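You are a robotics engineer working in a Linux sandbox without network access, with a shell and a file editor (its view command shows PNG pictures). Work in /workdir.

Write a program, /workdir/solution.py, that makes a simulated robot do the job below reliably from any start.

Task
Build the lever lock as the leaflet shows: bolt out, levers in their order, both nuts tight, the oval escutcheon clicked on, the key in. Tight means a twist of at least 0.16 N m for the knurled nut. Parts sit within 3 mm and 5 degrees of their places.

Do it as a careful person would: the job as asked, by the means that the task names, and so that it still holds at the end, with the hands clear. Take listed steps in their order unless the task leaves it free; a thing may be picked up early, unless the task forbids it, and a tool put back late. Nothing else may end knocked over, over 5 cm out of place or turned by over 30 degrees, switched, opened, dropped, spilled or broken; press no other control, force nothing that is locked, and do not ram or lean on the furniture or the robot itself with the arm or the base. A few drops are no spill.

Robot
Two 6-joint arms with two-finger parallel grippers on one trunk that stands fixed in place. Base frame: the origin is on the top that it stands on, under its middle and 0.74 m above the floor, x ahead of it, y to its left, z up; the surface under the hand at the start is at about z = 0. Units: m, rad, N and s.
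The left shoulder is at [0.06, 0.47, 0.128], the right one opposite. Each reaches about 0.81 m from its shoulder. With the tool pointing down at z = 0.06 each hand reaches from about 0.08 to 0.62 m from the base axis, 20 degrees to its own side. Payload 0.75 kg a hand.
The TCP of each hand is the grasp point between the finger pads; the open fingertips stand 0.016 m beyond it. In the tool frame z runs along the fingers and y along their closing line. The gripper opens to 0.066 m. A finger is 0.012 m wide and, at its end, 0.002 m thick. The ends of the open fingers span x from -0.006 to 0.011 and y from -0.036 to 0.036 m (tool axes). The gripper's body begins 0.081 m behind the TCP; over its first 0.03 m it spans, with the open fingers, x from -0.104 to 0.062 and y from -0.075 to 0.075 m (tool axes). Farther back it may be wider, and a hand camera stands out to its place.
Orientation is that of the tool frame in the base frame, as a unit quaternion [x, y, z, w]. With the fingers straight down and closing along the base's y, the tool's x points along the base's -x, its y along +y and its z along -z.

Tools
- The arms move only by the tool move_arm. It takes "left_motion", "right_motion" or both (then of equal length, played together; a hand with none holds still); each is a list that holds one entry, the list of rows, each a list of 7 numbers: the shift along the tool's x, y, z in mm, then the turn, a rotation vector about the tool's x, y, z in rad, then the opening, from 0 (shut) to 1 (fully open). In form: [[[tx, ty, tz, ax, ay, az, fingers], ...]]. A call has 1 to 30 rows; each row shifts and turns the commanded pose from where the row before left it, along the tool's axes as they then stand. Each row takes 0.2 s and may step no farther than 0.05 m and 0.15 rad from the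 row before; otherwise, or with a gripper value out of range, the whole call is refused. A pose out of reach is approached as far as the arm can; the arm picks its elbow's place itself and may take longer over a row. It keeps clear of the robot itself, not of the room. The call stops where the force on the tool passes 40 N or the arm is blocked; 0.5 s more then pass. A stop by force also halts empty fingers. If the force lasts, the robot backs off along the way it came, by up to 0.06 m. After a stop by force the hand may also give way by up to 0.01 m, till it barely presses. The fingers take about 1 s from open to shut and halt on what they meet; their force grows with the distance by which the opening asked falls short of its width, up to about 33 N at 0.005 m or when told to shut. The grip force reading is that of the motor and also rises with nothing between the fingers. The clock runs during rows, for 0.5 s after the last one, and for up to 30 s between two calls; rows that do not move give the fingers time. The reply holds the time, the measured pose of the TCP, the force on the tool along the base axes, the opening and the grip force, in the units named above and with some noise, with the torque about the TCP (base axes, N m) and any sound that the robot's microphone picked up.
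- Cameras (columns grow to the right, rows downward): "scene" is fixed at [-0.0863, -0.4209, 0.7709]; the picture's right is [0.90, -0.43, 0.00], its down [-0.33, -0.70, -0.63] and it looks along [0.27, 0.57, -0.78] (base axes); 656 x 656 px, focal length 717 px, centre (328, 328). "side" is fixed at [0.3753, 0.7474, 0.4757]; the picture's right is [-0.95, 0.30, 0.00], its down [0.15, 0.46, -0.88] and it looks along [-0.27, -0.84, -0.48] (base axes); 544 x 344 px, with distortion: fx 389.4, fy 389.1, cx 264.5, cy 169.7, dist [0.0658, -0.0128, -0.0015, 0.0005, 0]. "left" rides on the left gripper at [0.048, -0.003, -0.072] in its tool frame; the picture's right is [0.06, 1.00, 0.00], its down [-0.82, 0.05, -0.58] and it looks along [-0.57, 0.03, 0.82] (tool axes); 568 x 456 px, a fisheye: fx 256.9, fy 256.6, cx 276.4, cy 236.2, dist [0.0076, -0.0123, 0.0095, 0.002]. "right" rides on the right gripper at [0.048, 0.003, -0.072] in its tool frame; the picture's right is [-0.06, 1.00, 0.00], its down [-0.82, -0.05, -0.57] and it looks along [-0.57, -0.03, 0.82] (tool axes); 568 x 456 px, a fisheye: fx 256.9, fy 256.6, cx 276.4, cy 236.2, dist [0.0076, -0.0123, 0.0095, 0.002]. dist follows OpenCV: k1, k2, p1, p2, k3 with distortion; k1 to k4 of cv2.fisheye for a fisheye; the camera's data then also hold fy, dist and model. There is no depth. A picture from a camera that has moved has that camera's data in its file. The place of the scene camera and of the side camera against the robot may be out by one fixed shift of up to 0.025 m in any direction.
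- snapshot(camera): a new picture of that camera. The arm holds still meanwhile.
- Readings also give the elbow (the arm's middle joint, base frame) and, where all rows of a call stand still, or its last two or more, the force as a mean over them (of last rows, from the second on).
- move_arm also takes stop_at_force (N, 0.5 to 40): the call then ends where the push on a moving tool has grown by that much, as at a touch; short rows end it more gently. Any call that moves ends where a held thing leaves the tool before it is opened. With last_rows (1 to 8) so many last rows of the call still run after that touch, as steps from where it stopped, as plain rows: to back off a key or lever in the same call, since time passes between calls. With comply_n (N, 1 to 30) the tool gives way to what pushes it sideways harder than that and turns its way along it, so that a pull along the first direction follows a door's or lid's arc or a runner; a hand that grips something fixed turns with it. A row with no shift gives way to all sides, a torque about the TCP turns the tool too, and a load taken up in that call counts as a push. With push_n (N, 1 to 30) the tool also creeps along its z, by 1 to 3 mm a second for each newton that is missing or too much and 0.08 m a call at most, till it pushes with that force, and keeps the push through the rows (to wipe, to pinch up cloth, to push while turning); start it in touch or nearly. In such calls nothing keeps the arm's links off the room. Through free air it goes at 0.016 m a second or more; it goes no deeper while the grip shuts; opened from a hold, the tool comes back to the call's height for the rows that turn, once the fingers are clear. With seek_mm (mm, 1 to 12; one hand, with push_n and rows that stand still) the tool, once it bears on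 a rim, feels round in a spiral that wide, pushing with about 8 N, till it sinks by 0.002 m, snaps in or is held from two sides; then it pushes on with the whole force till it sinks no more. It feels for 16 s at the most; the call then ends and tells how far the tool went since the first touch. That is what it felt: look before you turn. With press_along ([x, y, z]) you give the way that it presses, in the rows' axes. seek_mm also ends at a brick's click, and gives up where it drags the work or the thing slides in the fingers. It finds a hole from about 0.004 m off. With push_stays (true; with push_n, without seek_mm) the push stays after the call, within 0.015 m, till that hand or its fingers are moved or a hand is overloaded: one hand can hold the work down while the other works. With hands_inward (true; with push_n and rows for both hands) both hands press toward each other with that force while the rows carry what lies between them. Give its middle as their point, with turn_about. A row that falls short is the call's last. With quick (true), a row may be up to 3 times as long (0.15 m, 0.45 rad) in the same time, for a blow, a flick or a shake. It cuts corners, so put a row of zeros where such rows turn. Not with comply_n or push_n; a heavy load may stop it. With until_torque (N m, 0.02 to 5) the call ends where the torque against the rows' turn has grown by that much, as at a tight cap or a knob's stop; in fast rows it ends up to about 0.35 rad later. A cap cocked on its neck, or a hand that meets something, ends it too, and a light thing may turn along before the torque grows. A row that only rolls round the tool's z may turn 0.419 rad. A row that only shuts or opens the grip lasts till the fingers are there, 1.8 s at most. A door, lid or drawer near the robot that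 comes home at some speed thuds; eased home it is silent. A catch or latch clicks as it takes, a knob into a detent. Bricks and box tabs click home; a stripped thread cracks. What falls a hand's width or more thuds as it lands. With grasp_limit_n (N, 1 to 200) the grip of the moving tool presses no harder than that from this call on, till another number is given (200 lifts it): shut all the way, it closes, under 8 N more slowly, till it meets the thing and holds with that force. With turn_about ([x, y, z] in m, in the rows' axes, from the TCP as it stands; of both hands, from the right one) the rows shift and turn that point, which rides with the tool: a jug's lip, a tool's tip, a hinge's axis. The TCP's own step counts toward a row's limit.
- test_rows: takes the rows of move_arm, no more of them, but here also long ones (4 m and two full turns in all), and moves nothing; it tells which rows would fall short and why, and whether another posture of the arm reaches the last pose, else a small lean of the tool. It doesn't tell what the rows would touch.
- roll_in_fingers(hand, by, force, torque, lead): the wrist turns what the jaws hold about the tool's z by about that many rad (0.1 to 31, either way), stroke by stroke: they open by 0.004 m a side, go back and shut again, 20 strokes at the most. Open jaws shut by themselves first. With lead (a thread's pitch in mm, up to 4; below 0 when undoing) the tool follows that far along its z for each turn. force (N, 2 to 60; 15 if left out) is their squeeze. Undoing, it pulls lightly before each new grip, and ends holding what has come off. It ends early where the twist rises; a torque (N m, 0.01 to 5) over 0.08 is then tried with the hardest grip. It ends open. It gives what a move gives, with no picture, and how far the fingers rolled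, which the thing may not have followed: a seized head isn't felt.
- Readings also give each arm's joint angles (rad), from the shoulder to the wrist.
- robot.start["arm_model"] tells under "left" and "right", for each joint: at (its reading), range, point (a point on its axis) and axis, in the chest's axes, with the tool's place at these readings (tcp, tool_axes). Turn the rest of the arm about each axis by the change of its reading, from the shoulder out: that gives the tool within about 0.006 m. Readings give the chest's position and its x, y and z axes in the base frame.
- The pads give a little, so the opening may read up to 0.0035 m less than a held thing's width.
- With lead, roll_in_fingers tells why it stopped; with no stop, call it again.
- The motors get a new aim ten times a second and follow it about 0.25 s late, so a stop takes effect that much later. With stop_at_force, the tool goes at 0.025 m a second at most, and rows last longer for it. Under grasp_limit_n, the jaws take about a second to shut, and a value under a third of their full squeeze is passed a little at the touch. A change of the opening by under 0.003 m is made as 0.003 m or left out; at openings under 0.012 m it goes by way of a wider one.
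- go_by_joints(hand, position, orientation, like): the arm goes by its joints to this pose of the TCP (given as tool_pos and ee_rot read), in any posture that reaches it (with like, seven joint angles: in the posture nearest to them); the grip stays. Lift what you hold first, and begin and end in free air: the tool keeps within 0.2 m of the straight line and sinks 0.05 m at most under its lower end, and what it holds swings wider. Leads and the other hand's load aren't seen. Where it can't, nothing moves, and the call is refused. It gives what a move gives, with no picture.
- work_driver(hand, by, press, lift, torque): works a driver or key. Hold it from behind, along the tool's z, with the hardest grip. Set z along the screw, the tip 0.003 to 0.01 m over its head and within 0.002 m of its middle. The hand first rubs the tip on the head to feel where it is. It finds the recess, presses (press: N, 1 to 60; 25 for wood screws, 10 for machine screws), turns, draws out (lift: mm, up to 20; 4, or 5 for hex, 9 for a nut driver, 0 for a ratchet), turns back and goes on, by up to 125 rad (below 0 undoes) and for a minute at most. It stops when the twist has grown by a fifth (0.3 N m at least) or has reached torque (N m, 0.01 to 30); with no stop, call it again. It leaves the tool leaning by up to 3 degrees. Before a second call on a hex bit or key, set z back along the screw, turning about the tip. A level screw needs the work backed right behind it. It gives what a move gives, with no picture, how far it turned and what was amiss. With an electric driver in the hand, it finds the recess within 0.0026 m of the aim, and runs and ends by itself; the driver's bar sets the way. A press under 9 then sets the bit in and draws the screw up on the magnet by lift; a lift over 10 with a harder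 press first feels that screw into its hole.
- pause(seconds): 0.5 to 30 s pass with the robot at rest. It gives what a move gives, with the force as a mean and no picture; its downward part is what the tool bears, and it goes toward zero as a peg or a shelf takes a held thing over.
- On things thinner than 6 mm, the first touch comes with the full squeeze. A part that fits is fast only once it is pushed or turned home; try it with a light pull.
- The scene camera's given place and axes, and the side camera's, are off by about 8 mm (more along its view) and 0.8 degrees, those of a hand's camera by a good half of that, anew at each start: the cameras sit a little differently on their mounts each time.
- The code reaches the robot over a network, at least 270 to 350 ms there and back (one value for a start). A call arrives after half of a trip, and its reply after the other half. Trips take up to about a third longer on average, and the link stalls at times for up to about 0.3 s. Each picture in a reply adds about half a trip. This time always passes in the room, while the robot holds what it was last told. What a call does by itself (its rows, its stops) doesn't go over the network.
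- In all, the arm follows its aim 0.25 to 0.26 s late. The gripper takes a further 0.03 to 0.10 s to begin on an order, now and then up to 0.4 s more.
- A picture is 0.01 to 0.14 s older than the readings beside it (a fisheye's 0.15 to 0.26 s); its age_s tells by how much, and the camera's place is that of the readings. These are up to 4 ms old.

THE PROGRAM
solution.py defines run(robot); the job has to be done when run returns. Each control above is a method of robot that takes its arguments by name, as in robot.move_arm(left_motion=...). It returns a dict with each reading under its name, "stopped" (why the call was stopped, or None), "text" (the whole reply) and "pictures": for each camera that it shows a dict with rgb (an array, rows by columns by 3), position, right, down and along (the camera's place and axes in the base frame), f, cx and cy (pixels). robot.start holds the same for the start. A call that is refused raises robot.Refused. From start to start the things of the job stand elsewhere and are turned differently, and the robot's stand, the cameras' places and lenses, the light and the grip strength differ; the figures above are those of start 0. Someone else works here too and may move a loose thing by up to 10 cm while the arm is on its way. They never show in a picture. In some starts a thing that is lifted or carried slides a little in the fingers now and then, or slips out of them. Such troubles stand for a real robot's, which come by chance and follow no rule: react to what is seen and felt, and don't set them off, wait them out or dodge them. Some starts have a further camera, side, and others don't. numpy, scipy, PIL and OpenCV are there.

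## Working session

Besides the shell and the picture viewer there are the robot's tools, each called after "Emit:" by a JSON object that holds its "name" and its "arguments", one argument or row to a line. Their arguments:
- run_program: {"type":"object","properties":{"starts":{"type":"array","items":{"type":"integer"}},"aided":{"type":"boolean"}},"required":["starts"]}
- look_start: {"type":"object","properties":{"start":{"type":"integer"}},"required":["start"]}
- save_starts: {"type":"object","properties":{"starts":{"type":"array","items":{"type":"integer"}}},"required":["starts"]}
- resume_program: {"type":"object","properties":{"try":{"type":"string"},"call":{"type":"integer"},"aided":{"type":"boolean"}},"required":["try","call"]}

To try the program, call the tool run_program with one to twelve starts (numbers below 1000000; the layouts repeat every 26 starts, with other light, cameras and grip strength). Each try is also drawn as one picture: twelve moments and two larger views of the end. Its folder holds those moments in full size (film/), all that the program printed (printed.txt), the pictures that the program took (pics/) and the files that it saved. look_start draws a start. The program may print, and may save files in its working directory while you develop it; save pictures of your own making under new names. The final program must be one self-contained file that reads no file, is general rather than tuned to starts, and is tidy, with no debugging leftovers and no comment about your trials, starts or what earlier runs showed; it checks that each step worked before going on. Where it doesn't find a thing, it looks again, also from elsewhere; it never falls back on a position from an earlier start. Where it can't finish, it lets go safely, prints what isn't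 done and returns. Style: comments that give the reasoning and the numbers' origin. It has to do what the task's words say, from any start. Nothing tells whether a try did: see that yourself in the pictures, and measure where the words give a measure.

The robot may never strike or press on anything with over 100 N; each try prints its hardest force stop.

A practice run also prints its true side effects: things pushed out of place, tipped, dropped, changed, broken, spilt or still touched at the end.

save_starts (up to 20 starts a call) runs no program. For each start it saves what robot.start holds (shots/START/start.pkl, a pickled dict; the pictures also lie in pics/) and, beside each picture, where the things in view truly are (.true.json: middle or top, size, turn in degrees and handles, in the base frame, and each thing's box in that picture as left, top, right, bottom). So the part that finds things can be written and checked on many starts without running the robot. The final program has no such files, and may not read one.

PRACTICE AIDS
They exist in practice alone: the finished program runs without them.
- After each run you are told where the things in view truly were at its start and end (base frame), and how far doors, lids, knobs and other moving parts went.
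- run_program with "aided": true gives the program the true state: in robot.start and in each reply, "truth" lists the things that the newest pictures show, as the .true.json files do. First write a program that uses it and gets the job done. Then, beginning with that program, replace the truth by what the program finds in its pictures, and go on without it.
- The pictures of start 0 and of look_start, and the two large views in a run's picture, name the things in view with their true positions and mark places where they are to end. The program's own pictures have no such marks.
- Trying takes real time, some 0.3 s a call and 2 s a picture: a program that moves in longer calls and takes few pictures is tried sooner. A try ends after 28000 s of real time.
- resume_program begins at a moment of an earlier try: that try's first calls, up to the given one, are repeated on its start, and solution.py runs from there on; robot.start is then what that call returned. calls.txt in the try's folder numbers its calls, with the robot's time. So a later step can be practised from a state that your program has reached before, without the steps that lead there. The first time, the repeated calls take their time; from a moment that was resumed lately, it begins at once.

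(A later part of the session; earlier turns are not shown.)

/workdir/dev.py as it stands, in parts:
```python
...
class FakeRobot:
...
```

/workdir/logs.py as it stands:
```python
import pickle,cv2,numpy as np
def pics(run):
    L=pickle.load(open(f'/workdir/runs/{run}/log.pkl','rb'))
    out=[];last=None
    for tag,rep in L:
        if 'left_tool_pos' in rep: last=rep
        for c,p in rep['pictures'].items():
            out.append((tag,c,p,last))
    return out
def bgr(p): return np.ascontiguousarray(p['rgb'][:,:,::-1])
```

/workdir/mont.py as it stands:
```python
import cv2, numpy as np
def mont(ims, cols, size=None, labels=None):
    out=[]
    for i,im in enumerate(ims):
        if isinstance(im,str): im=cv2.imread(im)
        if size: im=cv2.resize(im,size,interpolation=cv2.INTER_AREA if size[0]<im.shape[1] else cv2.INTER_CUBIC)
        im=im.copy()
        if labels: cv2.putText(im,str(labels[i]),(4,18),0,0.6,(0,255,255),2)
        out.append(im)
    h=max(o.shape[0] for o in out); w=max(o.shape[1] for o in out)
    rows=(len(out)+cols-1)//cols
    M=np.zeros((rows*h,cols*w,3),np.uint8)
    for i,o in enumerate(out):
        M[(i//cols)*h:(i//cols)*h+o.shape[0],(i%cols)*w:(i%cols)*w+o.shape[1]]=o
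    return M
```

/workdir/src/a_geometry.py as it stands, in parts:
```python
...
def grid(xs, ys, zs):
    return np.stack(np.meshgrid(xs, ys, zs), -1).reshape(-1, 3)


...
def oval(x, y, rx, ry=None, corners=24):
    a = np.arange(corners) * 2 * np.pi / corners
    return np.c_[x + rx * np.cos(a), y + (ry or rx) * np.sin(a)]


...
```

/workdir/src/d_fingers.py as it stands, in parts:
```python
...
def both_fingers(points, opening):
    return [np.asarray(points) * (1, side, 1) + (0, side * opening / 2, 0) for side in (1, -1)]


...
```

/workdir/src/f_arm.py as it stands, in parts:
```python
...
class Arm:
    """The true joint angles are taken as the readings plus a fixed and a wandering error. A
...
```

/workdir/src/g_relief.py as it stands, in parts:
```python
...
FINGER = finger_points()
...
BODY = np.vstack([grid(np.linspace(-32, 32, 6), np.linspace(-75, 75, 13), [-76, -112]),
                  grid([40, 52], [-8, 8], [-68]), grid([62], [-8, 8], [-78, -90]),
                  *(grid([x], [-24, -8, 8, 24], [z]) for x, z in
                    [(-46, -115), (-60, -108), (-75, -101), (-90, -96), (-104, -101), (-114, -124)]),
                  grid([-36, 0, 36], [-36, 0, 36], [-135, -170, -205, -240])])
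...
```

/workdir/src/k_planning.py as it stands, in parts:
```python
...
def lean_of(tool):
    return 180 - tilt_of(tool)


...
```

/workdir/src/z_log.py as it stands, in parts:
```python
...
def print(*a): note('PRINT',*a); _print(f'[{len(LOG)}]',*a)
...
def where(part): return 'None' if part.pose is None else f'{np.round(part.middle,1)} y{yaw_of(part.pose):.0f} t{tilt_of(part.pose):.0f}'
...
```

View /workdir/v/a.png

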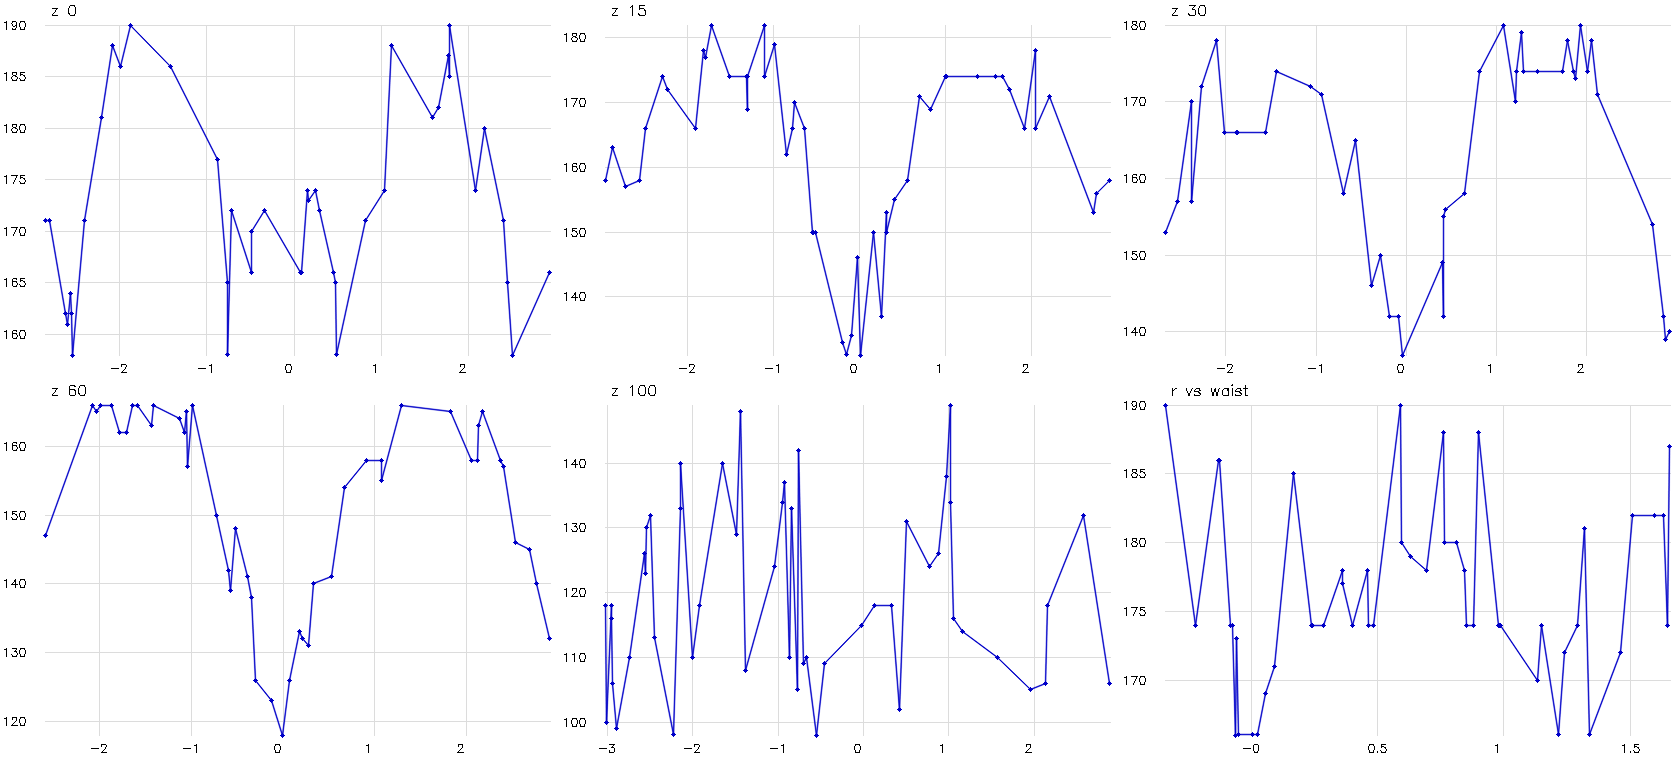

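```bash
cd /workdir && cat > t.py <<'E'
from dev import *
from scipy.optimize import least_squares
B=pickle.load(open('v/B.pkl','rb')); B=[b for b in B if b[0][2,3]<70]
arm=Arm(FakeRobot(8),'left'); S=np.array([60,470,0.])
TT=np.array([b[0] for b in B]); Q=np.array([b[1] for b in B])
FP=np.vstack(both_fingers(FINGER[::3],66))
def hand(p):
    return np.vstack([FP,grid(np.linspace(-p['rx0'],p['rx1'],3),np.linspace(-p['ry'],p['ry'],7),[-p['rz0'],-p['rz1']]),grid([p['cx']],[-8,8],[-78]),grid([-p['bx']],[-20,20],[-p['bz']]),
        np.c_[np.tile(oval(0,0,p['wr'],corners=12),(3,1)),np.repeat([-130,-180,-230],12)]])
def sd(a,b): return np.where((a>0)&(b>0),np.hypot(a,b),np.maximum(a,b))
def dist(p,parts=False):
    P=np.einsum('nij,kj->nki',TT[:,:3,:3],hand(p))+TT[:,None,:3,3]-S
    r=np.hypot(P[...,0],P[...,1])
    base=sd(sd(np.abs(P[...,0]-p['bcx'])-p['ba'],np.abs(P[...,1])-p['bb']),P[...,2]-p['bh'])
    sh=sd(r-p['sr'],P[...,2]-p['sh'])
    D=np.stack([base,sh],1)
    if parts: return D
    return D.min((1,2))-p['m']
best=None
for seed in range(6):
    rng=np.random.default_rng(seed)
    P=dict(rx0=32,rx1=32,ry=75,rz0=76,rz1=112,cx=55,bx=70,bz=105,wr=36,bcx=0,ba=80,bb=80,bh=70,sr=70,sh=170,m=20)
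    ks=list(P); x0=np.array([P[k] for k in ks],float)
    f=lambda x:np.r_[dist(dict(zip(ks,x))),(x-x0)*0.05]
    r=least_squares(f,x0+rng.normal(0,10,len(x0))*(seed>0),loss='soft_l1',f_scale=3,diff_step=1e-2)
    p=dict(zip(ks,np.round(r.x))); d=dist(p); print(round(r.cost),{k:int(v) for k,v in p.items()},np.percentile(d,[1,5,25,50,75,95,99]))
    if best is None or r.cost<best[0]: best=r.cost,p
p=best[1]; d=dist(p); D=dist(p,True); H=hand(p)
for i in np.argsort(-d)[:14]:
    k=np.unravel_index(D[i].argmin(),D[i].shape); T=TT[i]
    print(round(d[i]),k[0],H[k[1]],'tool',T[:3,3]-S,'lean',round(lean_of(T)),Q[i])
E
python t.py
```

```text
4332 {'rx0': 36, 'rx1': 34, 'ry': 75, 'rz0': 44, 'rz1': 94, 'cx': 71, 'bx': 129, 'bz': 110, 'wr': 53, 'bcx': 14, 'ba': 133, 'bb': 146, 'bh': 109, 'sr': 144, 'sh': 155, 'm': -51} [-16.4  -12.6   -4.53   0.     3.96  10.29  15.  ]
5395 {'rx0': 39, 'rx1': 37, 'ry': 84, 'rz0': 61, 'rz1': 135, 'cx': 61, 'bx': 89, 'bz': 111, 'wr': 36, 'bcx': 19, 'ba': 113, 'bb': 128, 'bh': 92, 'sr': 110, 'sh': 168, 'm': -30} [-18.5  -13.26  -5.27  -0.38   4.19  12.69  23.89]
5173 {'rx0': 24, 'rx1': 27, 'ry': 84, 'rz0': 64, 'rz1': 89, 'cx': 63, 'bx': 103, 'bz': 125, 'wr': 51, 'bcx': -5, 'ba': 159, 'bb': 152, 'bh': 136, 'sr': 137, 'sh': 195, 'm': -57} [-16.68 -13.08  -4.39   0.     3.93  14.26  18.16]
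5574 {'rx0': 37, 'rx1': 27, 'ry': 85, 'rz0': 71, 'rz1': 71, 'cx': 57, 'bx': 86, 'bz': 128, 'wr': 50, 'bcx': 14, 'ba': 113, 'bb': 121, 'bh': 99, 'sr': 105, 'sh': 183, 'm': -25} [-19.28 -13.79  -5.05  -0.03   4.33  12.39  21.11]
5097 {'rx0': 38, 'rx1': 35, 'ry': 85, 'rz0': 73, 'rz1': 73, 'cx': 61, 'bx': 81, 'bz': 105, 'wr': 21, 'bcx': 11, 'ba': 94, 'bb': 99, 'bh': 78, 'sr': 88, 'sh': 138, 'm': -4} [-18.53 -13.69  -4.19  -1.     3.87  13.11  30.25]
4719 {'rx0': 31, 'rx1': 26, 'ry': 70, 'rz0': 60, 'rz1': 126, 'cx': 35, 'bx': 63, 'bz': 104, 'wr': 62, 'bcx': 20, 'ba': 146, 'bb': 139, 'bh': 119, 'sr': 160, 'sh': 177, 'm': -58} [-17.87 -11.64  -3.43   0.3    3.73  12.68  34.88]
16 0 [  8.1 -33.   16. ] tool [  10.44 -133.59   15.  ] lean 45 [ 1.17  0.17  2.44  0.22  1.31 -0.98]
16 0 [-36. -75. -44.] tool [  32.81 -187.15   15.  ] lean 45 [ 2.09  0.07  2.59 -0.76  1.09 -0.53]
15 0 [ -1.  75. -94.] tool [202.96  -4.25   0.  ] lean 15 [-0.14 -0.26  2.76  0.38  0.47  1.04]
15 0 [-36. -75. -44.] tool [ -27.12 -193.11   15.  ] lean 15 [ 1.44 -0.24  2.67  0.39  0.73 -2.17]
15 0 [-36. -75. -94.] tool [  -6.26 -202.9    15.  ] lean 30 [ 2.11 -0.13  2.66 -0.73  0.84 -0.72]
15 1 [ -1. -75. -44.] tool [150.95  35.18  60.  ] lean 15 [-0.32 -0.32  2.53  0.08  1.19 -1.9 ]
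15 0 [-1.8 33.  16. ] tool [   5.83 -140.88   15.  ] lean 45 [ 1.62  0.21  2.37 -0.07  1.35  2.34]
14 0 [  8.1 -33.   16. ] tool [  30.13 -130.57   60.  ] lean 45 [ 1.2   0.04  2.37  0.1   1.51 -0.79]
14 1 [ -1. -75. -44.] tool [   0.72 -150.     60.  ] lean 15 [ 1.48 -0.33  2.54  0.07  1.19 -2.03]
13 0 [ 34.  75. -94.] tool [195.36 -98.96  30.  ] lean 45 [ 1.17 -0.11  2.74 -1.08  0.93  2.51]
13 0 [-36.  75. -44.] tool [ -16.25 -186.29    0.  ] lean 0 [ 1.66 -0.2   2.66  0.    0.68  1.77]
12 0 [-36. -75. -94.] tool [217.34  68.9   30.  ] lean 30 [-0.25 -0.44  2.84 -0.28  0.23 -1.81]
12 0 [ 34.  75. -94.] tool [217.47 -44.62  30.  ] lean 30 [ 0.46 -0.42  2.83 -0.81  0.41  2.53]
12 1 [ -1. -75. -44.] tool [154.95  30.88  60.  ] lean 30 [-0.64 -0.22  2.52  0.36  1.26 -2.53]
```

```bash
cd /workdir && cat > t.py <<'E'
from dev import *
from scipy.optimize import least_squares
B=pickle.load(open('v/B.pkl','rb'))
S=np.array([60,470,0.])
TT=np.array([b[0] for b in B]); Q=np.array([b[1] for b in B])
def sd(a,b): return np.where((a>0)&(b>0),np.hypot(a,b),np.maximum(a,b))
H=np.vstack(both_fingers(FINGER[::3],66)+[BODY[BODY[:,0]>-80]])
P=np.einsum('nij,kj->nki',TT[:,:3,:3],H)+TT[:,None,:3,3]-S; r=np.hypot(P[...,0],P[...,1])
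lo=TT[:,2,3]<70
def d1(x): return np.minimum(sd(r-x[0],P[...,2]-x[1]),sd(r-x[2],P[...,2]-x[3])).min(1)
def d2(x): return np.minimum(sd(sd(np.abs(P[...,0]-x[4])-x[0],np.abs(P[...,1])-x[0]),P[...,2]-x[1]),sd(r-x[2],P[...,2]-x[3])).min(1)
def d3(x): return (r-np.interp(P[...,2],[0,70,110,170,260],x)).min(1)
for d,x0 in ((d1,[110,80,90,180.]),(d2,[100,80,90,180.,10]),(d3,[120,110,92,85,20.])):
    res=least_squares(lambda x:d(x)[lo],x0,loss='soft_l1',f_scale=4,diff_step=1e-2)
    print(res.x,round(res.cost),np.percentile(d(res.x)[lo],[1,5,25,50,75,90,95,99]),np.percentile(d(res.x)[~lo],[5,50,95,100]))
E
python t.py
```

```text
[112.81  76.62  90.13 133.51] 6124 [-20.44 -13.04  -4.74  -0.39   3.33   8.58  10.63  32.09] [-23.84  -3.59  13.18  22.69]
[ 86.01  75.27 100.92 105.39  17.48] 6836 [-20.   -14.1   -5.15   0.61   3.66  10.36  13.28  32.72] [-21.39  -1.33  24.9   40.83]
[106.78 110.79  87.18  66.33 -54.32] 8150 [-26.5  -14.66  -5.43   0.05   5.38  10.8   12.9   37.18] [-42.26 -16.07  11.36  17.7 ]
```

```bash
cd /workdir && sed -n 1,40p s13.py; cat s14.py; ls v/*.pkl | head -30; sed -n 1,40p o14 | cut -c1-200
```

```text
from dev import *
import time,sys
for g in KIT[0].grips[2:]+KIT[10].grips[2:]: print([ (H[:3,1].round(),H[:3,2].round()) for H in g.holds])
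def chain(sc,p):
    out=''
    for k in range(5):
        t0=time.time()
        try: t=plan(sc,p)
        except Trouble as e: return out+' FAIL'
        out+=f' [{t.arm.hand[0]} w{t.grip.width} c{t.cost:.1f} lean{lean_of(p.pose@t.alike@t.hold):.0f}'
        if t.put is None: return out+f' seat {time.time()-t0:.0f}s]'
        out+=f'->{lean_of(t.put@t.hold):.0f} at {carry(t.put,p.shape.middle)[:2].round()} t{tilt_of(t.put):.0f} {time.time()-t0:.0f}s]'; p.pose=t.put
    return out+' LOOP'
if __name__=='__main__':
    sc=state_at('016_start2',21); print(chain(sc,sc.parts[0]))
from s13 import *
for run in RUNS:
    sc,V,TR=offline(run); V=[v for e,v in V]; sc.leaflet=find_leaflet(V)
    F=[Foreground(v,sc.ground()) for v in V]
    for part in sorted(sc.parts,key=lambda p:("cap","lever","bolt","escutcheon","block","nut","key","comb").index(p.name.split()[-1])): search(sc,part,F)
    pickle.dump((sc.leaflet,[p.pose for p in sc.parts]),open('v/%s.pkl'%run,'wb'))
    for p in sc.parts:
        if p.pose is None: print(run,p.name,'NONE',flush=True); continue
        err=min(np.linalg.norm(t[0]-p.middle) for t in TR[tname(p.name)])
        c=chain(sc,p)
        if err>4 or 'FAIL' in c or 'LOOP' in c or c.count('[')>1+(p.name=='nut'): print(run,p.name,f'err {err:.0f}',c,flush=True)
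        p.pose=p.seat
        if p.name=='cap': sc.fix(p)
v/013_start0.pkl
v/013_start1.pkl
v/013_start2.pkl
v/013_start3.pkl
v/013_start4.pkl
v/013_start5.pkl
v/014_start13.pkl
v/014_start15.pkl
v/014_start18.pkl
v/014_start19.pkl
v/014_start20.pkl
v/014_start21.pkl
v/014_start28.pkl
v/014_start29.pkl
v/014_start30.pkl
v/014_start6.pkl
v/B.pkl
v/D.pkl
v/bolt.pkl
v/col.pkl
v/found_013_start0.pkl
v/found_013_start1.pkl
v/found_013_start2.pkl
v/found_013_start3.pkl
v/found_013_start4.pkl
v/found_013_start5.pkl
v/found_014_start13.pkl
v/found_014_start15.pkl
v/found_014_start18.pkl
v/found_014_start19.pkl
[(array([-1.,  0.,  0.]), array([ 0.,  0., -1.])), (array([ 1., -0.,  0.]), array([-0., -0., -1.]))]
[(array([0., 0., 1.]), array([-1.,  0., -0.])), (array([-0., -0., -1.]), array([-1.,  0., -0.])), (array([-0., -0.,  1.]), array([ 1., -0., -0.])), (array([ 0.,  0., -1.]), array([ 1., -0., -0.]))]
[(array([0., 0., 1.]), array([-1.,  0., -0.])), (array([-0., -0., -1.]), array([-1.,  0., -0.]))]
013_start0 bolt err 1  [r w40 c0.7 lean5->0 at [  90. -188.] t0 1s] [l w26 c9.2 lean0 seat 0s]
013_start0 nut err 1  [r w23.4 c0.5 lean0->0 at [  -5. -105.] t0 7s] [l w23.4 c7.6 lean0 seat 1s]
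013_start0 nut err 2  [r w23.4 c2.1 lean37->52 at [  -5. -105.] t90 9s] [r w23.4 c1.8 lean38->52 at [ 90. -90.] t0 3s] [l w23.4 c7.6 lean0 seat 0s]
013_start1 spring comb err 1  [l w44 c1.7 lean19->8 at [  90. -150.] t90 7s] [r w44 c2.6 lean37->53 at [ 90. -90.] t0 2s] [l w44 c8.5 lean0 seat 0s]
013_start1 bolt err 2  [l w40 c0.7 lean6->22 at [ 90. -52.] t0 1s] [l w26 c8.0 lean0 seat 0s]
013_start1 nut err 1  [r w23.4 c0.5 lean0->0 at [  -5. -105.] t0 16s] [l w23.4 c7.2 lean0 seat 0s]
013_start1 nut err 1  [r w23.4 c0.5 lean0->0 at [  -5. -105.] t0 10s] [l w23.4 c7.2 lean0 seat 1s]
013_start2 spring comb err 1  [r w19 c0.5 lean0->0 at [  60. -345.] t90 7s] [r w44 c2.6 lean37->53 at [ 90. -20.] t0 3s] [l w44 c9.2 lean0 seat 0s]
013_start2 green lever err 1  FAIL
013_start2 nut err 1  [r w23.4 c0.5 lean0->0 at [  -5. -105.] t0 15s] [l w23.4 c7.8 lean0 seat 1s]
013_start2 nut err 1  [r w23.4 c1.4 lean9->0 at [  -5. -105.] t90 11s] [l w23.4 c1.7 lean37->52 at [  -5. -105.] t0 5s] [l w23.4 c7.8 lean0 seat 1s]
013_start3 spring comb err 2  [l w7.7 c1.3 lean24->0 at [ 90. -20.] t0 3s] [l w44 c8.7 lean0 seat 0s]
013_start3 bolt err 1  [r w40 c0.5 lean0->0 at [  90. -188.] t0 1s] [l w26 c8.0 lean0 seat 0s]
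013_start3 green lever err 1  FAIL
013_start3 nut err 1  [r w23.4 c2.1 lean37->53 at [  -5. -105.] t90 7s] [l w23.4 c1.7 lean37->52 at [  -5. -105.] t0 5s] [l w23.4 c7.4 lean0 seat 0s]
013_start3 nut err 1  [r w23.4 c0.5 lean0->0 at [  -5. -105.] t0 9s] [l w23.4 c7.4 lean0 seat 0s]
013_start4 bolt err 2  [l w40 c0.5 lean1->30 at [  90. -188.] t0 1s] [l w26 c8.1 lean0 seat 0s]
013_start4 green lever err 1  FAIL
013_start4 nut err 1  [r w23.4 c2.0 lean37->52 at [  -5. -105.] t90 17s] [l w23.4 c1.7 lean37->53 at [  -5. -105.] t0 3s] [l w23.4 c7.4 lean0 seat 1s]
013_start4 nut err 1  [r w23.4 c2.2 lean38->53 at [ -10. -150.] t90 6s] [r w23.4 c2.0 lean45->45 at [  -5. -105.] t0 4s] [l w23.4 c7.4 lean0 seat 0s]
013_start5 spring comb err 1  [l w19 c2.4 lean0->0 at [-95.   0.] t90 3s] [r w44 c2.6 lean37->52 at [  90. -150.] t0 0s] [l w44 c8.6 lean0 seat 0s]
013_start5 ward block err 2  [l w22 c0.5 lean0->0 at [90. 40.] t0 1s] [l w48 c7.1 lean0 seat 0s]
013_start5 bolt err 2  [l w26 c0.8 lean10->15 at [-213.   60.] t0 1s] [l w26 c8.0 lean0 seat 0s]
013_start5 green lever err 1  FAIL
013_start5 nut err 1  [r w23.4 c0.5 lean0->0 at [  -5. -105.] t0 10s] [l w23.4 c7.3 lean0 seat 1s]
013_start5 nut err 1  [r w23.4 c1.8 lean38->53 at [  -5. -105.] t0 4s] [l w23.4 c7.3 lean0 seat 1s]
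014_start6 bolt err 5  [l w26 c10.8 lean13 seat 0s]
014_start6 cap err 6  [l w37.8 c7.3 lean0 seat 0s]
014_start6 nut err 9  FAIL
014_start6 nut err 22  [r w23.4 c1.7 lean37->52 at [ -10. -150.] t90 4s] [r w23.4 c1.7 lean37->53 at [  -5. -105.] t0 3s] [l w23.4 c7.8 lean0 seat 0s]
014_start6 key err 27  [l w28 c12.5 lean30 seat 0s]
014_start13 nut err 1  [r w23.4 c0.5 lean0->0 at [  -5. -105.] t0 10s] [l w23.4 c7.9 lean0 seat 0s]
014_start13 nut err 3  [r w23.4 c0.5 lean0->0 at [  -5. -105.] t0 15s] [l w23.4 c7.9 lean0 seat 1s]
014_start15 bolt err 1  [r w26 c0.6 lean4->15 at [  90. -188.] t0 2s] [l w26 c7.6 lean0 seat 0s]
014_start15 green lever err 1  FAIL
014_start15 nut err 1  [r w23.4 c0.5 lean0->0 at [  -5. -105.] t0 14s] [l w23.4 c7.1 lean0 seat 0s]
014_start15 nut err 1  [r w23.4 c2.8 lean42->52 at [  -5. -105.] t0 2s] [l w23.4 c7.1 lean0 seat 0s]
```

```bash
cd /workdir && for s in 8 9 1 2 3 4 13 21; do echo "#### $s"; grep -E "=====|PRINT|STOPPED" runs/017_start$s/notes.txt | cut -c1-130 | sed 's/PRINT Trouble://; s/=====/=/' | awk '{k=$0; sub(/^\[[0-9]+\] /,"",k); if(k==p){c++} else {if(c)printf(" x%d",c+1); printf("\n%s",$0); c=0}; p=k} END{print ""}' | grep -v "^$" | tr '\n' ';' | sed 's/ lever//g; s/  */ /g'; echo; done
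```

```text
#### 8
[19] = spring comb 209 s;[48] = ward block 356 s;[101] = bolt 546 s;[214] the bolt does not go in x2;[421] the bolt cannot be seated as it is held;[539] the bolt does not go in x2;[698] the bolt cannot be seated as it is held;[709] = red 3702 s;[719] the red cannot be seated as it is held;[752] = white 3829 s;[778] = blue 3910 s;[799] = black 3972 s;[821] = green 4044 s;[828] the fingers do not get down beside the green x3;[853] STOPPED move_arm stopped in row 3 (left hand): the arm was blocked (arm near the robot's body); the commanded pose is now th;[853] the left hand was stopped on its way;[864] the fingers do not get down beside the green;[868] STOPPED move_arm stopped in row 3 (left hand): the arm was blocked (hand on the robot's body); the commanded pose is now the;[868] the left hand was stopped on its way;[870] = purple 4133 s;[879] the fingers do not get down beside the purple;
#### 9
[21] = spring comb 213 s;[56] = ward block 364 s;[85] = bolt 468 s;[204] the bolt does not go in;
#### 1
[19] = spring comb 246 s;[59] the spring comb is not where it was x6;[123] = ward block 733 s;[157] = bolt 848 s;[193] the bolt is not down in its place;[239] = red 1148 s;[248] the red cannot be seated as it is held;[286] = white 1293 s;[312] = blue 1370 s;[338] = black 1451 s;[361] = green 1529 s;[368] the fingers do not get down beside the green x6;[426] = purple 1662 s;[432] the fingers do not get down beside the purple x2;[471] = cap 1781 s;[475] the cap is not where it was x4;[612] the cap was not found;[641] the cap is not where it was;[647] PRINT BAD ['spring comb', 'green', 'cap'];
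#### 2
[18] = spring comb 212 s;[98] = ward block 538 s;[124] = bolt 629 s;[237] the bolt does not go in x3;[535] = red 2878 s;[559] = white 2956 s;[583] = blue 3032 s;[606] = black 3111 s;[629] = green 3188 s;[629] no way to take the green x6;[651] = purple 3233 s;[673] = cap 3298 s;[683] the fingers do not get down beside the cap;[689] the cap is not where it was x5;[719] PRINT BAD ['green', 'cap'];
#### 3
[19] = spring comb 232 s;[70] = ward block 447 s;[113] = bolt 645 s;[169] the bolt cannot be seated as it is held x2;[376] the bolt does not go in;[400] STOPPED move_arm stopped in row 8 (left hand): the held thing left the tool; the commanded pose is now the measured one;[400] the left hand was stopped on its way;[506] = red 2670 s;[506] no way to take the red;[518] the red cannot be seated as it is held;[557] = white 2850 s;[586] = blue 2934 s;[586] no way to take the blue;[615] = black 3026 s;[615] no way to take the black;[639] = green 3108 s;[639] no way to take the green;[666] the fingers do not get down beside the green x5;[715] = purple 3324 s;[715] no way to take the purple;[727] the fingers do not get down beside the purple x2;[774] = cap 3503 s;[778] the cap is not where it was x6;[814] PRINT BAD ['green', 'cap'];
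#### 4
[18] = spring comb 226 s;[88] = ward block 601 s;[107] the fingers do not get down beside the ward block x6;[160] = bolt 821 s;[296] the bolt does not go in x3;[572] the bolt cannot be seated as it is held;[686] the bolt does not go in x2;[819] = red 4081 s;[831] the red cannot be seated as it is held;[834] STOPPED move_arm stopped in row 10 (left hand): the held thing left the tool; the commanded pose is now the measured one;[834] the left hand was stopped on its way;
#### 13
[18] = spring comb 202 s;[51] = ward block 359 s;[62] the fingers do not get down beside the ward block x6;[128] = bolt 577 s;[142] the bolt cannot be seated as it is held;[258] the bolt does not go in;[336] = red 1606 s;[344] the red cannot be seated as it is held;[387] = white 1840 s;[414] = blue 1956 s;[441] = black 2038 s;[461] = green 2094 s;[469] the fingers do not get down beside the green x6;[526] = purple 2222 s;[534] the fingers do not get down beside the purple x2;[578] = cap 2381 s;[602] = nut 2474 s;[651] STOPPED roll_in_fingers it turns too hard, or the strokes slip, at about 0.18 N m;[655] STOPPED roll_in_fingers the twist at the wrist rose to the torque asked for x2;[662] = nut 3082 s;[712] STOPPED roll_in_fingers the grip shut on nothing;[713] the nut has come off its stud;[720] the nut is not where it was;[758] STOPPED roll_in_fingers the grip shut on nothing;[759] the nut has come off its stud;[800] STOPPED roll_in_fingers the grip shut on nothing;[801] the nut has come off its stud;[823] no way to take the nut x2;[829] = escutcheon 3846 s;[897] the escutcheon is not down in its place;[901] no way to take the escutcheon x5;[919] = key 4107 s;[922] the key is not where it was;
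#### 21
[20] = spring comb 173 s;[46] = ward block 290 s;[93] = bolt 452 s;[205] the bolt does not go in;[226] the bolt cannot be seated as it is held;[338] the bolt does not go in x4;[689] = red 3533 s;[712] = white 3617 s;[742] = blue 3757 s;[768] = black 3839 s;[809] = green 3998 s;[809] no way to take the green x6;[831] = purple 4046 s;[857] = cap 4117 s;
```

```bash
cd /workdir && awk '/===== red/,/===== white/' runs/017_start8/notes.txt | grep -v "world" | cut -c1-200 | head -24; awk '/===== red/,/===== white/' runs/017_start3/notes.txt | grep -v "world" | cut -c1-200 | head -30
```

```text
[709] ===== red lever 3702 s
[709] take left 7.6 lean 0 [  -2.5    59.15   14.2  -127.28  127.28    0.  ] 49.0 None 0.1s
[709] -- pick
[710] move 314.5 miss [-1.27 -2.13  4.85] 1.25deg F [0.3, -0.8, 0.8] open 49.0
[711]   track red lever 0.94 n198 d [ 0.08 -0.77  0.29 -0.43 -0.26 -0.07] | err [-1.1  1.7  0.9] yaw 0.0 tilt 0.5/0
[711]   rating 1.19
[712] move 37.2 miss [-1.29  1.81 -2.  ] 0.64deg F [0.8, -0.4, -1.1] open 49.0
[713] move 3.0 miss [ 1.2  -0.39  1.66] 0.56deg F [0.6, -0.1, -0.3] open 49.0
[714]   track red lever 0.93 n196 d [ 0.12 -0.15 -0.02 -0.17 -0.13  0.01] | err [-1.   1.6  0.8] yaw 0.0 tilt 0.2/0
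[715] move 13.4 miss [-1.42  1.82 -0.95] 0.47deg F [-0.4, 0.1, -1.1] open 49.0
[716] move 2.5 miss [ 0.29 -0.34 -0.82] 0.12deg F [1.0, -0.4, -1.2] open 49.0
[717] grip 0 -> 31.7 32.8
[718] move 20.0 miss [ 0.95 -0.55  1.7 ] 0.49deg F [0.5, -0.4, 0.1] open 31.7
[719]   hand red lever 0.83 n178  d [-0.25 -0.18 -0.06  0.05 -0.14  0.31] seat [ 48.94 152.73  26.68  -0.32  -0.38   0.26] | err [-0.7  0.7  0.8] yaw 0.3 tilt 0.5/0
[719] -- lead_in
[719] PRINT Trouble: the red lever cannot be seated as it is held
[719] -- put_away
[720] move 10.8 miss [-0.86  0.84 -0.75] 0.13deg F [-0.9, 1.2, -0.5] open 31.7
[721]   hand red lever 0.80 n178  d [ 0.03 -0.08 -0.06 -0.06 -0.07  0.08] seat [ 48.04 153.69  36.76  -0.29  -0.44   0.31] | err [-1.6  1.7  0.9] yaw 0.3 tilt 0.5/0
[721] -- set_down
[722] move 157.1 miss [-0.14  2.56 -3.3 ] 0.78deg F [-1.6, 0.6, -0.6] open 31.7
[723]   hand red lever 0.91 n179  d [ 0.03  0.09  0.03  0.06  0.09 -0.07] seat [66.98  3.73  2.26  0.77  0.32 -0.19] | err [-1.4  1.7  0.9] yaw -0.2 tilt 0.8/1
[724] move 4.9 miss [ 0.63 -0.08  0.15] 0.34deg F [-0.3, 1.3, -0.2] open 31.7
[725] move 2.7 miss [0.32 0.12 1.76] 0.33deg F [-1.1, 1.3, 0.4] open 31.7
[506] ===== red lever 2670 s
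[506] PRINT Trouble: no way to take the red lever
[506] -- put_away
[507] grip 70.1 -> 66.1 0.1
[508] move 5.0 miss [-0.77 -0.1   0.02] 0.35deg F [-0.8, 2.0, -0.6] open 66.1
[508] -- put_away
[508] -- find
[509] move 137.8 miss [ 0.51 -0.7   1.43] 0.58deg F [-0.7, -0.4, 0.8] open 66.1
[510]   examine red lever at [ 62. 135.  12.] 1 [(1.14, 0), (1.14, 0), (1.14, 0), (0.5, 1)] | err [-2.2  2.   1.6] yaw -0.0 tilt 0.6/0
[510] inspect red lever True [ 65.8 147.   12.6] y-0 t0
[510] take left 7.9 lean 0 [  -2.5    59.15   14.2  -127.28  127.28    0.  ] 49.0 None 0.1s
[510] -- pick
[511] move 29.6 miss [ 0.78 -0.41 -0.03] 0.21deg F [0.9, -0.7, -1.6] open 49.0
[512]   track red lever 0.96 n198 d [ 0.46 -0.17  0.45 -0.24 -0.1   0.11] | err [-1.8  1.8  1.9] yaw 0.1 tilt 0.3/0
[512]   rating 1.24
[513] move 33.3 miss [-0.35 -0.79 -0.66] 0.16deg F [0.2, -0.6, 0.0] open 49.0
[514]   track red lever 0.95 n197 d [-0.26 -0.8   0.27 -0.22 -0.06 -0.03] | err [-2.   1.   2.1] yaw 0.1 tilt 0.2/0
[515] move 11.4 miss [-0.12 -0.37  0.31] 0.25deg F [0.1, 0.6, -0.1] open 49.0
[516] grip 0 -> 31.9 27.7
[517] move 20.0 miss [ 0.51 -0.16  0.01] 0.36deg F [0.4, -0.3, -0.1] open 31.9
[518]   hand red lever 0.90 n180  d [-0.12 -0.13 -0.17 -0.11 -0.12  0.6 ] seat [ 47.32 153.18  26.27  -0.37  -0.26   0.54] | err [-2.4  1.2  1.3] yaw 0.5 tilt 0.5/0
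[518] -- lead_in
[518] PRINT Trouble: the red lever cannot be seated as it is held
[518] -- put_away
[519] move 11.2 miss [0.94 0.66 0.38] 0.24deg F [0.8, -0.4, -0.6] open 31.9
[520]   hand red lever 0.87 n180  d [-0.   -0.05 -0.   -0.06  0.03  0.03] seat [ 48.46 153.72  37.63  -0.13  -0.39   0.57] | err [-2.3  1.7  1.8] yaw 0.6 tilt 0.4/0
[520] -- set_down
[521] move 285.2 miss [ 2.46  1.74 -4.09] 0.93deg F [0.7, -0.2, -1.2] open 31.9
[522]   hand red lever 0.94 n180  d [ 0.07  0.02 -0.1  -0.01 -0.02 -0.01] seat [  69.04 -128.43    1.04    0.78    0.04    0.02] | err [-1.5 -0.4  1.6] yaw 0.0 tilt 0.8/1
[523] move 3.0 miss [ 0.97 -0.69 -1.4 ] 0.15deg F [2.0, -2.0, -0.1] open 31.9
```

```bash
cd /workdir && for s in 2 3; do awk '/===== cap/,/===== nut/' runs/017_start$s/notes.txt | grep -v "world" | cut -c1-200 | head -34; echo; done
```

```text
[673] ===== cap 3298 s
[673] take left 7.3 lean 0 [ -19.65    7.9    21.   -180.      0.      0.  ] 53.8 None 0.1s
[673] -- pick
[676] move 173.5 miss [ 0.68 -1.98 -0.64] 0.34deg F [1.2, -2.1, 0.9] open 53.9
[677]   track cap 0.73 n439 d [-0.46  0.56  0.28 -0.24  0.09  0.  ] | err [-1.4  2.5  1.7] yaw 0.1 tilt 0.3/0
[677]   rating 0.58
[678] move 31.8 miss [0.58 1.26 0.02] 0.22deg F [0.6, -1.1, -0.3] open 53.9
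[679]   track cap 0.71 n414 d [ 0.03  0.1  -0.21 -0.31  0.06  0.05] | err [-1.3  2.6  1.5] yaw 0.1 tilt 0.3/0
[680] move 12.0 miss [-0.57  1.64 -0.78] 0.68deg F [-1.9, 2.3, -0.3] open 53.9
[681] move 1.9 miss [ 0.54 -1.24 -0.5 ] 0.26deg F [-0.1, -0.6, -0.3] open 53.9
[682] move 1.4 miss [-0.19  0.54 -2.38] 0.19deg F [-0.9, 1.3, -0.2] open 53.9
[683] move 2.4 miss [ 1.65 -2.6   1.75] 0.55deg F [0.8, -0.6, 0.2] open 53.9
[683] PRINT Trouble: the fingers do not get down beside the cap
[683] -- put_away
[684] grip 57.9 -> 58.1 0.1
[685] move 46.7 miss [-0.49  1.26 -2.59] 0.45deg F [0.0, 2.0, -1.0] open 58.1
[685] -- put_away
[685] -- find
[686] move 13.0 miss [-0.17 -1.77  3.99] 0.62deg F [0.8, -0.7, 0.7] open 66.1
[687]   examine cap at [  -5. -149.    3.] 1 [(0.94, 0), (0.45, 0), (0.43, 0)] | err [-1.4  2.4  1.9] yaw 0.0 tilt 0.1/0
[687] inspect cap True [  -5.4 -149.6    8.9] y0 t0
[687] take left 7.3 lean 0 [-19.65   7.9   21.   180.    -0.    -0.  ] 53.8 None 0.1s
[687] -- pick
[688] move 16.1 miss [ 0.89  0.32 -4.58] 0.39deg F [1.7, -5.4, -0.8] open 53.9
[689]   track cap 0.73 n435 d [-0.08 -0.01 -0.19 -0.15 -0.04 -0.05] | err [-1.5  2.4  1.7] yaw -0.0 tilt 0.2/0
[689] PRINT Trouble: the cap is not where it was
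[689] -- put_away
[690] grip 57.9 -> 58.1 0.1
[691] move 6.6 miss [ 0.71 -2.09  0.36] 0.27deg F [1.6, -2.6, -1.1] open 58.1
[691] -- put_away
[691] -- find
[692] move 12.9 miss [-0.63 -0.65  2.67] 0.40deg F [-0.4, 0.5, -0.3] open 66.1
[693]   examine cap at [  -5. -150.    3.] 1 [(0.93, 0), (0.44, 0), (0.42, 0)] | err [-1.5  2.3  1.8] yaw -0.0 tilt 0.1/0
[693] inspect cap True [  -5.5 -149.7    8.8] y-0 t0

[774] ===== cap 3503 s
[774] take left 6.9 lean 0 [-19.65   7.9   21.   180.    -0.    -0.  ] 53.8 None 0.1s
[774] -- pick
[777] move 175.4 miss [ 1.4  -0.65 -1.41] 0.61deg F [0.1, 0.3, 0.6] open 54.0
[778]   track cap 0.75 n434 d [-0.5   0.45  0.78 -0.19  0.24 -0.11] | err [-1.3  1.3  1.6] yaw 0.0 tilt 0.3/0
[778] PRINT Trouble: the cap is not where it was
[778] -- put_away
[779] grip 58.0 -> 58.0 0.1
[780] move 5.8 miss [ 0.3   1.13 -2.82] 0.33deg F [-0.2, -0.9, -1.1] open 58.0
[780] -- put_away
[780] -- find
[781] move 13.6 miss [-0.51  1.21  2.29] 0.19deg F [-0.8, 3.5, -0.8] open 66.1
[782]   examine cap at [  -5. -150.    2.] 1 [(0.93, 0), (0.42, 0), (0.36, 0)] | err [-1.3  1.3  1.7] yaw 0.1 tilt 0.2/0
[782] inspect cap True [  -5.3 -149.7    8.7] y0 t0
[782] take left 6.9 lean 0 [-19.65   7.9   21.   180.    -0.    -0.  ] 53.8 None 0.1s
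[782] -- pick
[783] move 13.7 miss [ 0.34  0.14 -3.2 ] 0.47deg F [-0.3, -1.0, -0.6] open 54.0
[784]   track cap 0.74 n434 d [ 0.05  0.08 -0.18 -0.23  0.12 -0.  ] | err [-1.3  1.4  1.5] yaw 0.1 tilt 0.3/0
[784] PRINT Trouble: the cap is not where it was
[784] -- put_away
[785] grip 58.0 -> 58.0 0.0
[786] move 5.9 miss [ 1.43 -1.12 -0.66] 0.25deg F [1.4, -3.3, -0.3] open 58.0
[786] -- put_away
[786] -- find
[787] move 12.4 miss [-0.26  1.11  2.73] 0.35deg F [-0.8, 1.9, -0.1] open 66.1
[788]   examine cap at [  -5. -150.    3.] 1 [(0.91, 0), (0.42, 0), (0.4, 0)] | err [-1.4  1.3  1.7] yaw 0.1 tilt 0.1/0
[788] inspect cap True [  -5.4 -149.7    8.7] y0 t0
[788] take left 6.9 lean 0 [-19.65   7.9   21.   180.    -0.    -0.  ] 53.8 None 0.1s
[788] -- pick
[789] move 14.2 miss [ 0.66  0.21 -3.05] 0.28deg F [-0.2, -0.7, -0.5] open 54.0
[790]   track cap 0.72 n435 d [-0.05  0.09 -0.1  -0.21  0.01 -0.06] | err [-1.4  1.4  1.6] yaw 0.0 tilt 0.2/0
[790] PRINT Trouble: the cap is not where it was
[790] -- put_away
[791] grip 58.0 -> 58.0 0.1
```

```bash
cd /workdir && awk '/===== spring/,/===== ward/' runs/017_start1/notes.txt | grep -v "world\|move\|grip" | cut -c1-200 | head -44; awk '/===== key/,/===== end/' runs/017_start13/notes.txt | grep -v "world\|move\|grip" | cut -c1-200 | head -44
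```

```text
[19] ===== spring comb 246 s
[19] -- find
[21]   examine spring comb at [146.  50.   1.] 1 [(0.47, 90), (0.44, 75), (0.44, 90), (0.34, 0)] | err [1.2 0.5 4.5] yaw 177.8 tilt 90.1/98
[24]   examine spring comb at [146.  50.   1.] 2 [(0.46, 90), (0.43, 90), (0.37, 103), (0.37, 73)] | err [0.9 0.5 4.8] yaw 177.8 tilt 90.2/98
[24] inspect spring comb False [145.9  50.5   0.6] y-131 t76
[32]   examine spring comb at [158.  44.  -6.] 3 [(0.29, 0), (0.18, 0), (0.1, 89), (0.08, 89)] | err [ 2.1 -2.  -2. ] yaw 168.4 tilt 0.6/98
[32]   examine spring comb at [ 252. -152.   -6.] 3 [(0.4, 0), (0.38, 0), (0.35, 0), (0.32, 0)] | err [ 105.6 -192.5   11.7] yaw -176.0 tilt 0.0/98
[32]   examine spring comb at [ 272. -168.   -6.] 3 [(0.65, 0), (0.62, 89), (0.6, 89), (0.39, 0)] | err [ 118.1 -207.6   -1.1] yaw 166.2 tilt 0.2/98
[32]   examine spring comb at [244. 358.  -6.] 3 [(0.45, 89), (0.44, 90), (0.41, 90), (0.35, 0)] | err [ 99.6 304.8  -7.2] yaw -97.3 tilt 90.0/98
[32]   examine spring comb at [220. 332.  -6.] 3 [(0.59, 90), (0.57, 89), (0.49, 0), (0.49, 90)] | err [ 75.8 272.1  -7.8] yaw -100.9 tilt 90.1/98
[32]   examine spring comb at [202. 310.  -6.] 3 [(0.48, 89), (0.42, 0), (0.18, 90), (0.16, 90)] | err [ 66.3 268.4  -7.6] yaw 68.6 tilt 89.9/98
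[32] search spring comb [ 264.1 -157.6   -2.1] y48 t0
[37]   examine spring comb at [ 264. -158.   -2.] 1 [(0.05, 0), (0.03, 0), (0.01, 0), (-0.72, 90)] | err [ 106.2 -197.9   -1.5] yaw -172.0 tilt 0.0/98
[41]   examine spring comb at [ 264. -158.   -2.] 2 [(0.08, 0), (0.07, 0), (0.06, 0), (-0.65, 90)] | err [ 106.2 -194.5   -1.5] yaw -161.7 tilt 0.1/98
[41] inspect spring comb False [ 264.1 -157.6   -2.1] y48 t0
[41]   examine spring comb at [158.  44.  -6.] 3 [(0.29, 0), (0.18, 0), (0.1, 89), (0.08, 89)] | err [ 2.1 -2.  -2. ] yaw 168.4 tilt 0.6/98
[41]   examine spring comb at [ 252. -152.   -6.] 3 [(0.4, 0), (0.38, 0), (0.35, 0), (0.32, 0)] | err [ 105.6 -192.5   11.7] yaw -176.0 tilt 0.0/98
[41]   examine spring comb at [ 272. -168.   -6.] 3 [(0.65, 0), (0.62, 89), (0.6, 89), (0.39, 0)] | err [ 118.1 -207.6   -1.1] yaw 166.2 tilt 0.2/98
[41]   examine spring comb at [244. 358.  -6.] 3 [(0.45, 89), (0.44, 90), (0.41, 90), (0.35, 0)] | err [ 99.6 304.8  -7.2] yaw -97.3 tilt 90.0/98
[41]   examine spring comb at [220. 332.  -6.] 3 [(0.59, 90), (0.57, 89), (0.49, 0), (0.49, 90)] | err [ 75.8 272.1  -7.8] yaw -100.9 tilt 90.1/98
[41]   examine spring comb at [202. 310.  -6.] 3 [(0.48, 89), (0.42, 0), (0.18, 90), (0.16, 90)] | err [ 66.3 268.4  -7.6] yaw 68.6 tilt 89.9/98
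[41] search spring comb [221.8 322.1  -8.8] y141 t90
[46]   examine spring comb at [222. 322.  -9.] 1 [(0.03, 0), (0.03, 89), (0.02, 0), (0.02, 0)] | err [ 79.8 260.1  -1.5] yaw -121.9 tilt 0.0/98
[46] inspect spring comb False [221.8 322.1  -8.8] y141 t90
[46]   examine spring comb at [158.  44.  -6.] 3 [(0.29, 0), (0.18, 0), (0.1, 89), (0.08, 89)] | err [ 2.1 -2.  -2. ] yaw 168.4 tilt 0.6/98
[46]   examine spring comb at [ 252. -152.   -6.] 3 [(0.4, 0), (0.38, 0), (0.35, 0), (0.32, 0)] | err [ 105.6 -192.5   11.7] yaw -176.0 tilt 0.0/98
[46]   examine spring comb at [ 272. -168.   -6.] 3 [(0.65, 0), (0.62, 89), (0.6, 89), (0.39, 0)] | err [ 118.1 -207.6   -1.1] yaw 166.2 tilt 0.2/98
[46]   examine spring comb at [244. 358.  -6.] 3 [(0.45, 89), (0.44, 90), (0.41, 90), (0.35, 0)] | err [ 99.6 304.8  -7.2] yaw -97.3 tilt 90.0/98
[46]   examine spring comb at [220. 332.  -6.] 3 [(0.59, 90), (0.57, 89), (0.49, 0), (0.49, 90)] | err [ 75.8 272.1  -7.8] yaw -100.9 tilt 90.1/98
[46]   examine spring comb at [202. 310.  -6.] 3 [(0.48, 89), (0.42, 0), (0.18, 90), (0.16, 90)] | err [ 66.3 268.4  -7.6] yaw 68.6 tilt 89.9/98
[46]   examine spring comb at [  34. -126.    6.] 3 [(0.82, 0), (0.72, 90), (0.7, 89), (0.69, 89)] | err [-104.1 -165.2   13.2] yaw 117.7 tilt 0.1/98
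[46]   examine spring comb at [  12. -164.    6.] 3 [(0.74, 0), (0.74, 0), (0.67, 89), (0.62, 90)] | err [-127.8 -200.1   12.8] yaw 117.0 tilt 0.2/98
[46]   examine spring comb at [  -4. -200.    6.] 3 [(0.76, 89), (0.75, 89), (0.66, 90), (0.63, 0)] | err [-147.4 -249.8    7.6] yaw 28.9 tilt 89.9/98
[46]   examine spring comb at [  34. -202.    6.] 3 [(0.74, 89), (0.74, 89), (0.73, 90), (0.7, 89)] | err [-123.7 -250.6    7.4] yaw 26.8 tilt 90.0/98
[46]   examine spring comb at [158.  44.  -6.] 3 [(0.29, 0), (0.18, 0), (0.1, 89), (0.08, 89)] | err [ 2.1 -2.  -2. ] yaw 168.4 tilt 0.6/98
[46]   examine spring comb at [140. 164.  -6.] 3 [(0.37, 90), (0.26, 0), (0.25, 0), (0.25, 90)] | err [-17.8 123.6  12.7] yaw -174.9 tilt 90.0/98
[46] search spring comb [  41.9 -115.2   12.2] y-0 t0
[49]   examine spring comb at [  42. -115.   12.] 1 [(0.54, 89), (0.5, 89), (0.01, 0), (-0.01, 0)] | err [-109.7 -163.1    7.2] yaw 111.1 tilt 90.0/98
[52]   examine spring comb at [  42. -115.   12.] 2 [(0.65, 89), (0.61, 90), (0.59, 89), (0.49, 90)] | err [-110.5 -160.7    6.6] yaw 116.8 tilt 90.0/98
[52] inspect spring comb True [  35.5 -110.7    5.6] y-1 t90
[52] take right 2.8 lean 38 [ 11.54   0.    20.41 161.44  -0.   -79.61] 60 [ 90. -90.   0.   0.   0. -60.] 2.7s
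[52] -- pick
[56]   track spring comb 0.35 n186 d [ 0.13  0.25  0.47  0.83 -0.9  -0.  ] | err [-110.  -160.9    6.5] yaw -62.0 tilt 90.9/98
[56]   rating 0.62
[919] ===== key 4107 s
[919] take left 12.4 lean 30 [ -0.     3.77  82.83 110.4  110.4  -29.58] 44 None 0.3s
[919] -- pick
[922]   track key 0.46 n150 d [ 2.41 -3.52 -1.21 -1.49 -1.74 -0.46] | err [-1.2 -1.8 -1.3] yaw -0.6 tilt 2.3/2
[922] PRINT Trouble: the key is not where it was
[922] -- put_away
[924] -- put_away
[924] -- find
[927]   examine key at [ -79. -250.   60.] 1 [(0.88, 0), (0.6, 0), (0.48, 0), (0.45, 0)] | err [-0.4  0.5 -0.2] yaw 0.7 tilt 0.5/2
[927] inspect key True [ -77.4 -250.5   41.8] y1 t0
[927] take left 12.4 lean 30 [ -0.     3.77  82.83 110.4  110.4  -29.58] 44 None 0.2s
[927] -- pick
[930]   track key 0.47 n149 d [ 0.39 -3.18 -1.01 -1.42 -1.83 -1.43] | err [-1.3 -1.7 -1.2] yaw -0.7 tilt 2.3/2
[930]   rating 0.65
[932]   track key 0.41 n151 d [ 1.15  0.57  0.23  0.16 -1.62 -0.57] | err [-1.4 -1.2 -1. ] yaw -1.3 tilt 1.6/2
[938]   hand key 0.58 n169  d [ 0.05  0.15  0.26  0.66  1.05 -0.88] seat [ -67.86 -261.17   30.76   -0.54   -1.08   -1.69] | err [-1.6 -0.8 -0.2] yaw -1.7 tilt 1.2/1
[938] -- lead_in
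[940]   hand key 0.58 n169  d [ 0.08  0.05 -0.47  0.2  -0.24  0.52] seat [-2.1  -0.84 47.42 -0.83  0.26  0.21] | err [-0.9 -1.2 -1.6] yaw -1.8 tilt 0.9/1
[943]   hand key 0.61 n169  d [-0.16  0.01  0.23  0.05  0.19  0.06] seat [ 0.09  1.27 39.01 -0.28 -0.06  0.14] | err [-1.  -0.5 -2. ] yaw -0.9 tilt 0.3/0
[947]   hand key 0.62 n169  d [-0.01  0.   -0.02 -0.01  0.01 -0.02] seat [ 0.18  1.19 38.62  0.26 -0.1  -0.06] | err [-0.9 -0.  -2.4] yaw -1.1 tilt 0.3/1
[948] Traceback (most recent call last):
  File "solution.py", line 2060, in run
    try: work(spy)
         ~~~~^^^^^
  File "solution.py", line 2067, in work
    ok=assemble(scene, part)
  File "solution.py", line 2005, in g
    r=f(*a,**k)
  File "solution.py", line 1936, in assemble
    place(scene, part)
    ~~~~~^^^^^^^^^^^^^
  File "solution.py", line 1861, in place
    seat, drop = lead_in(scene, arm)
                 ~~~~~~~^^^^^^^^^^^^
  File "solution.py", line 2005, in g
    r=f(*a,**k)
  File "solution.py", line 1805, in lead_in
    align(scene, arm, hover)
    ~~~~~^^^^^^^^^^^^^^^^^^^
  File "solution.py", line 1774, in align
    check_hand(scene, arm)
    ~~~~~~~~~~^^^^^^^^^^^^
  File "solution.py", line 2005, in g
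    r=f(*a,**k)
```

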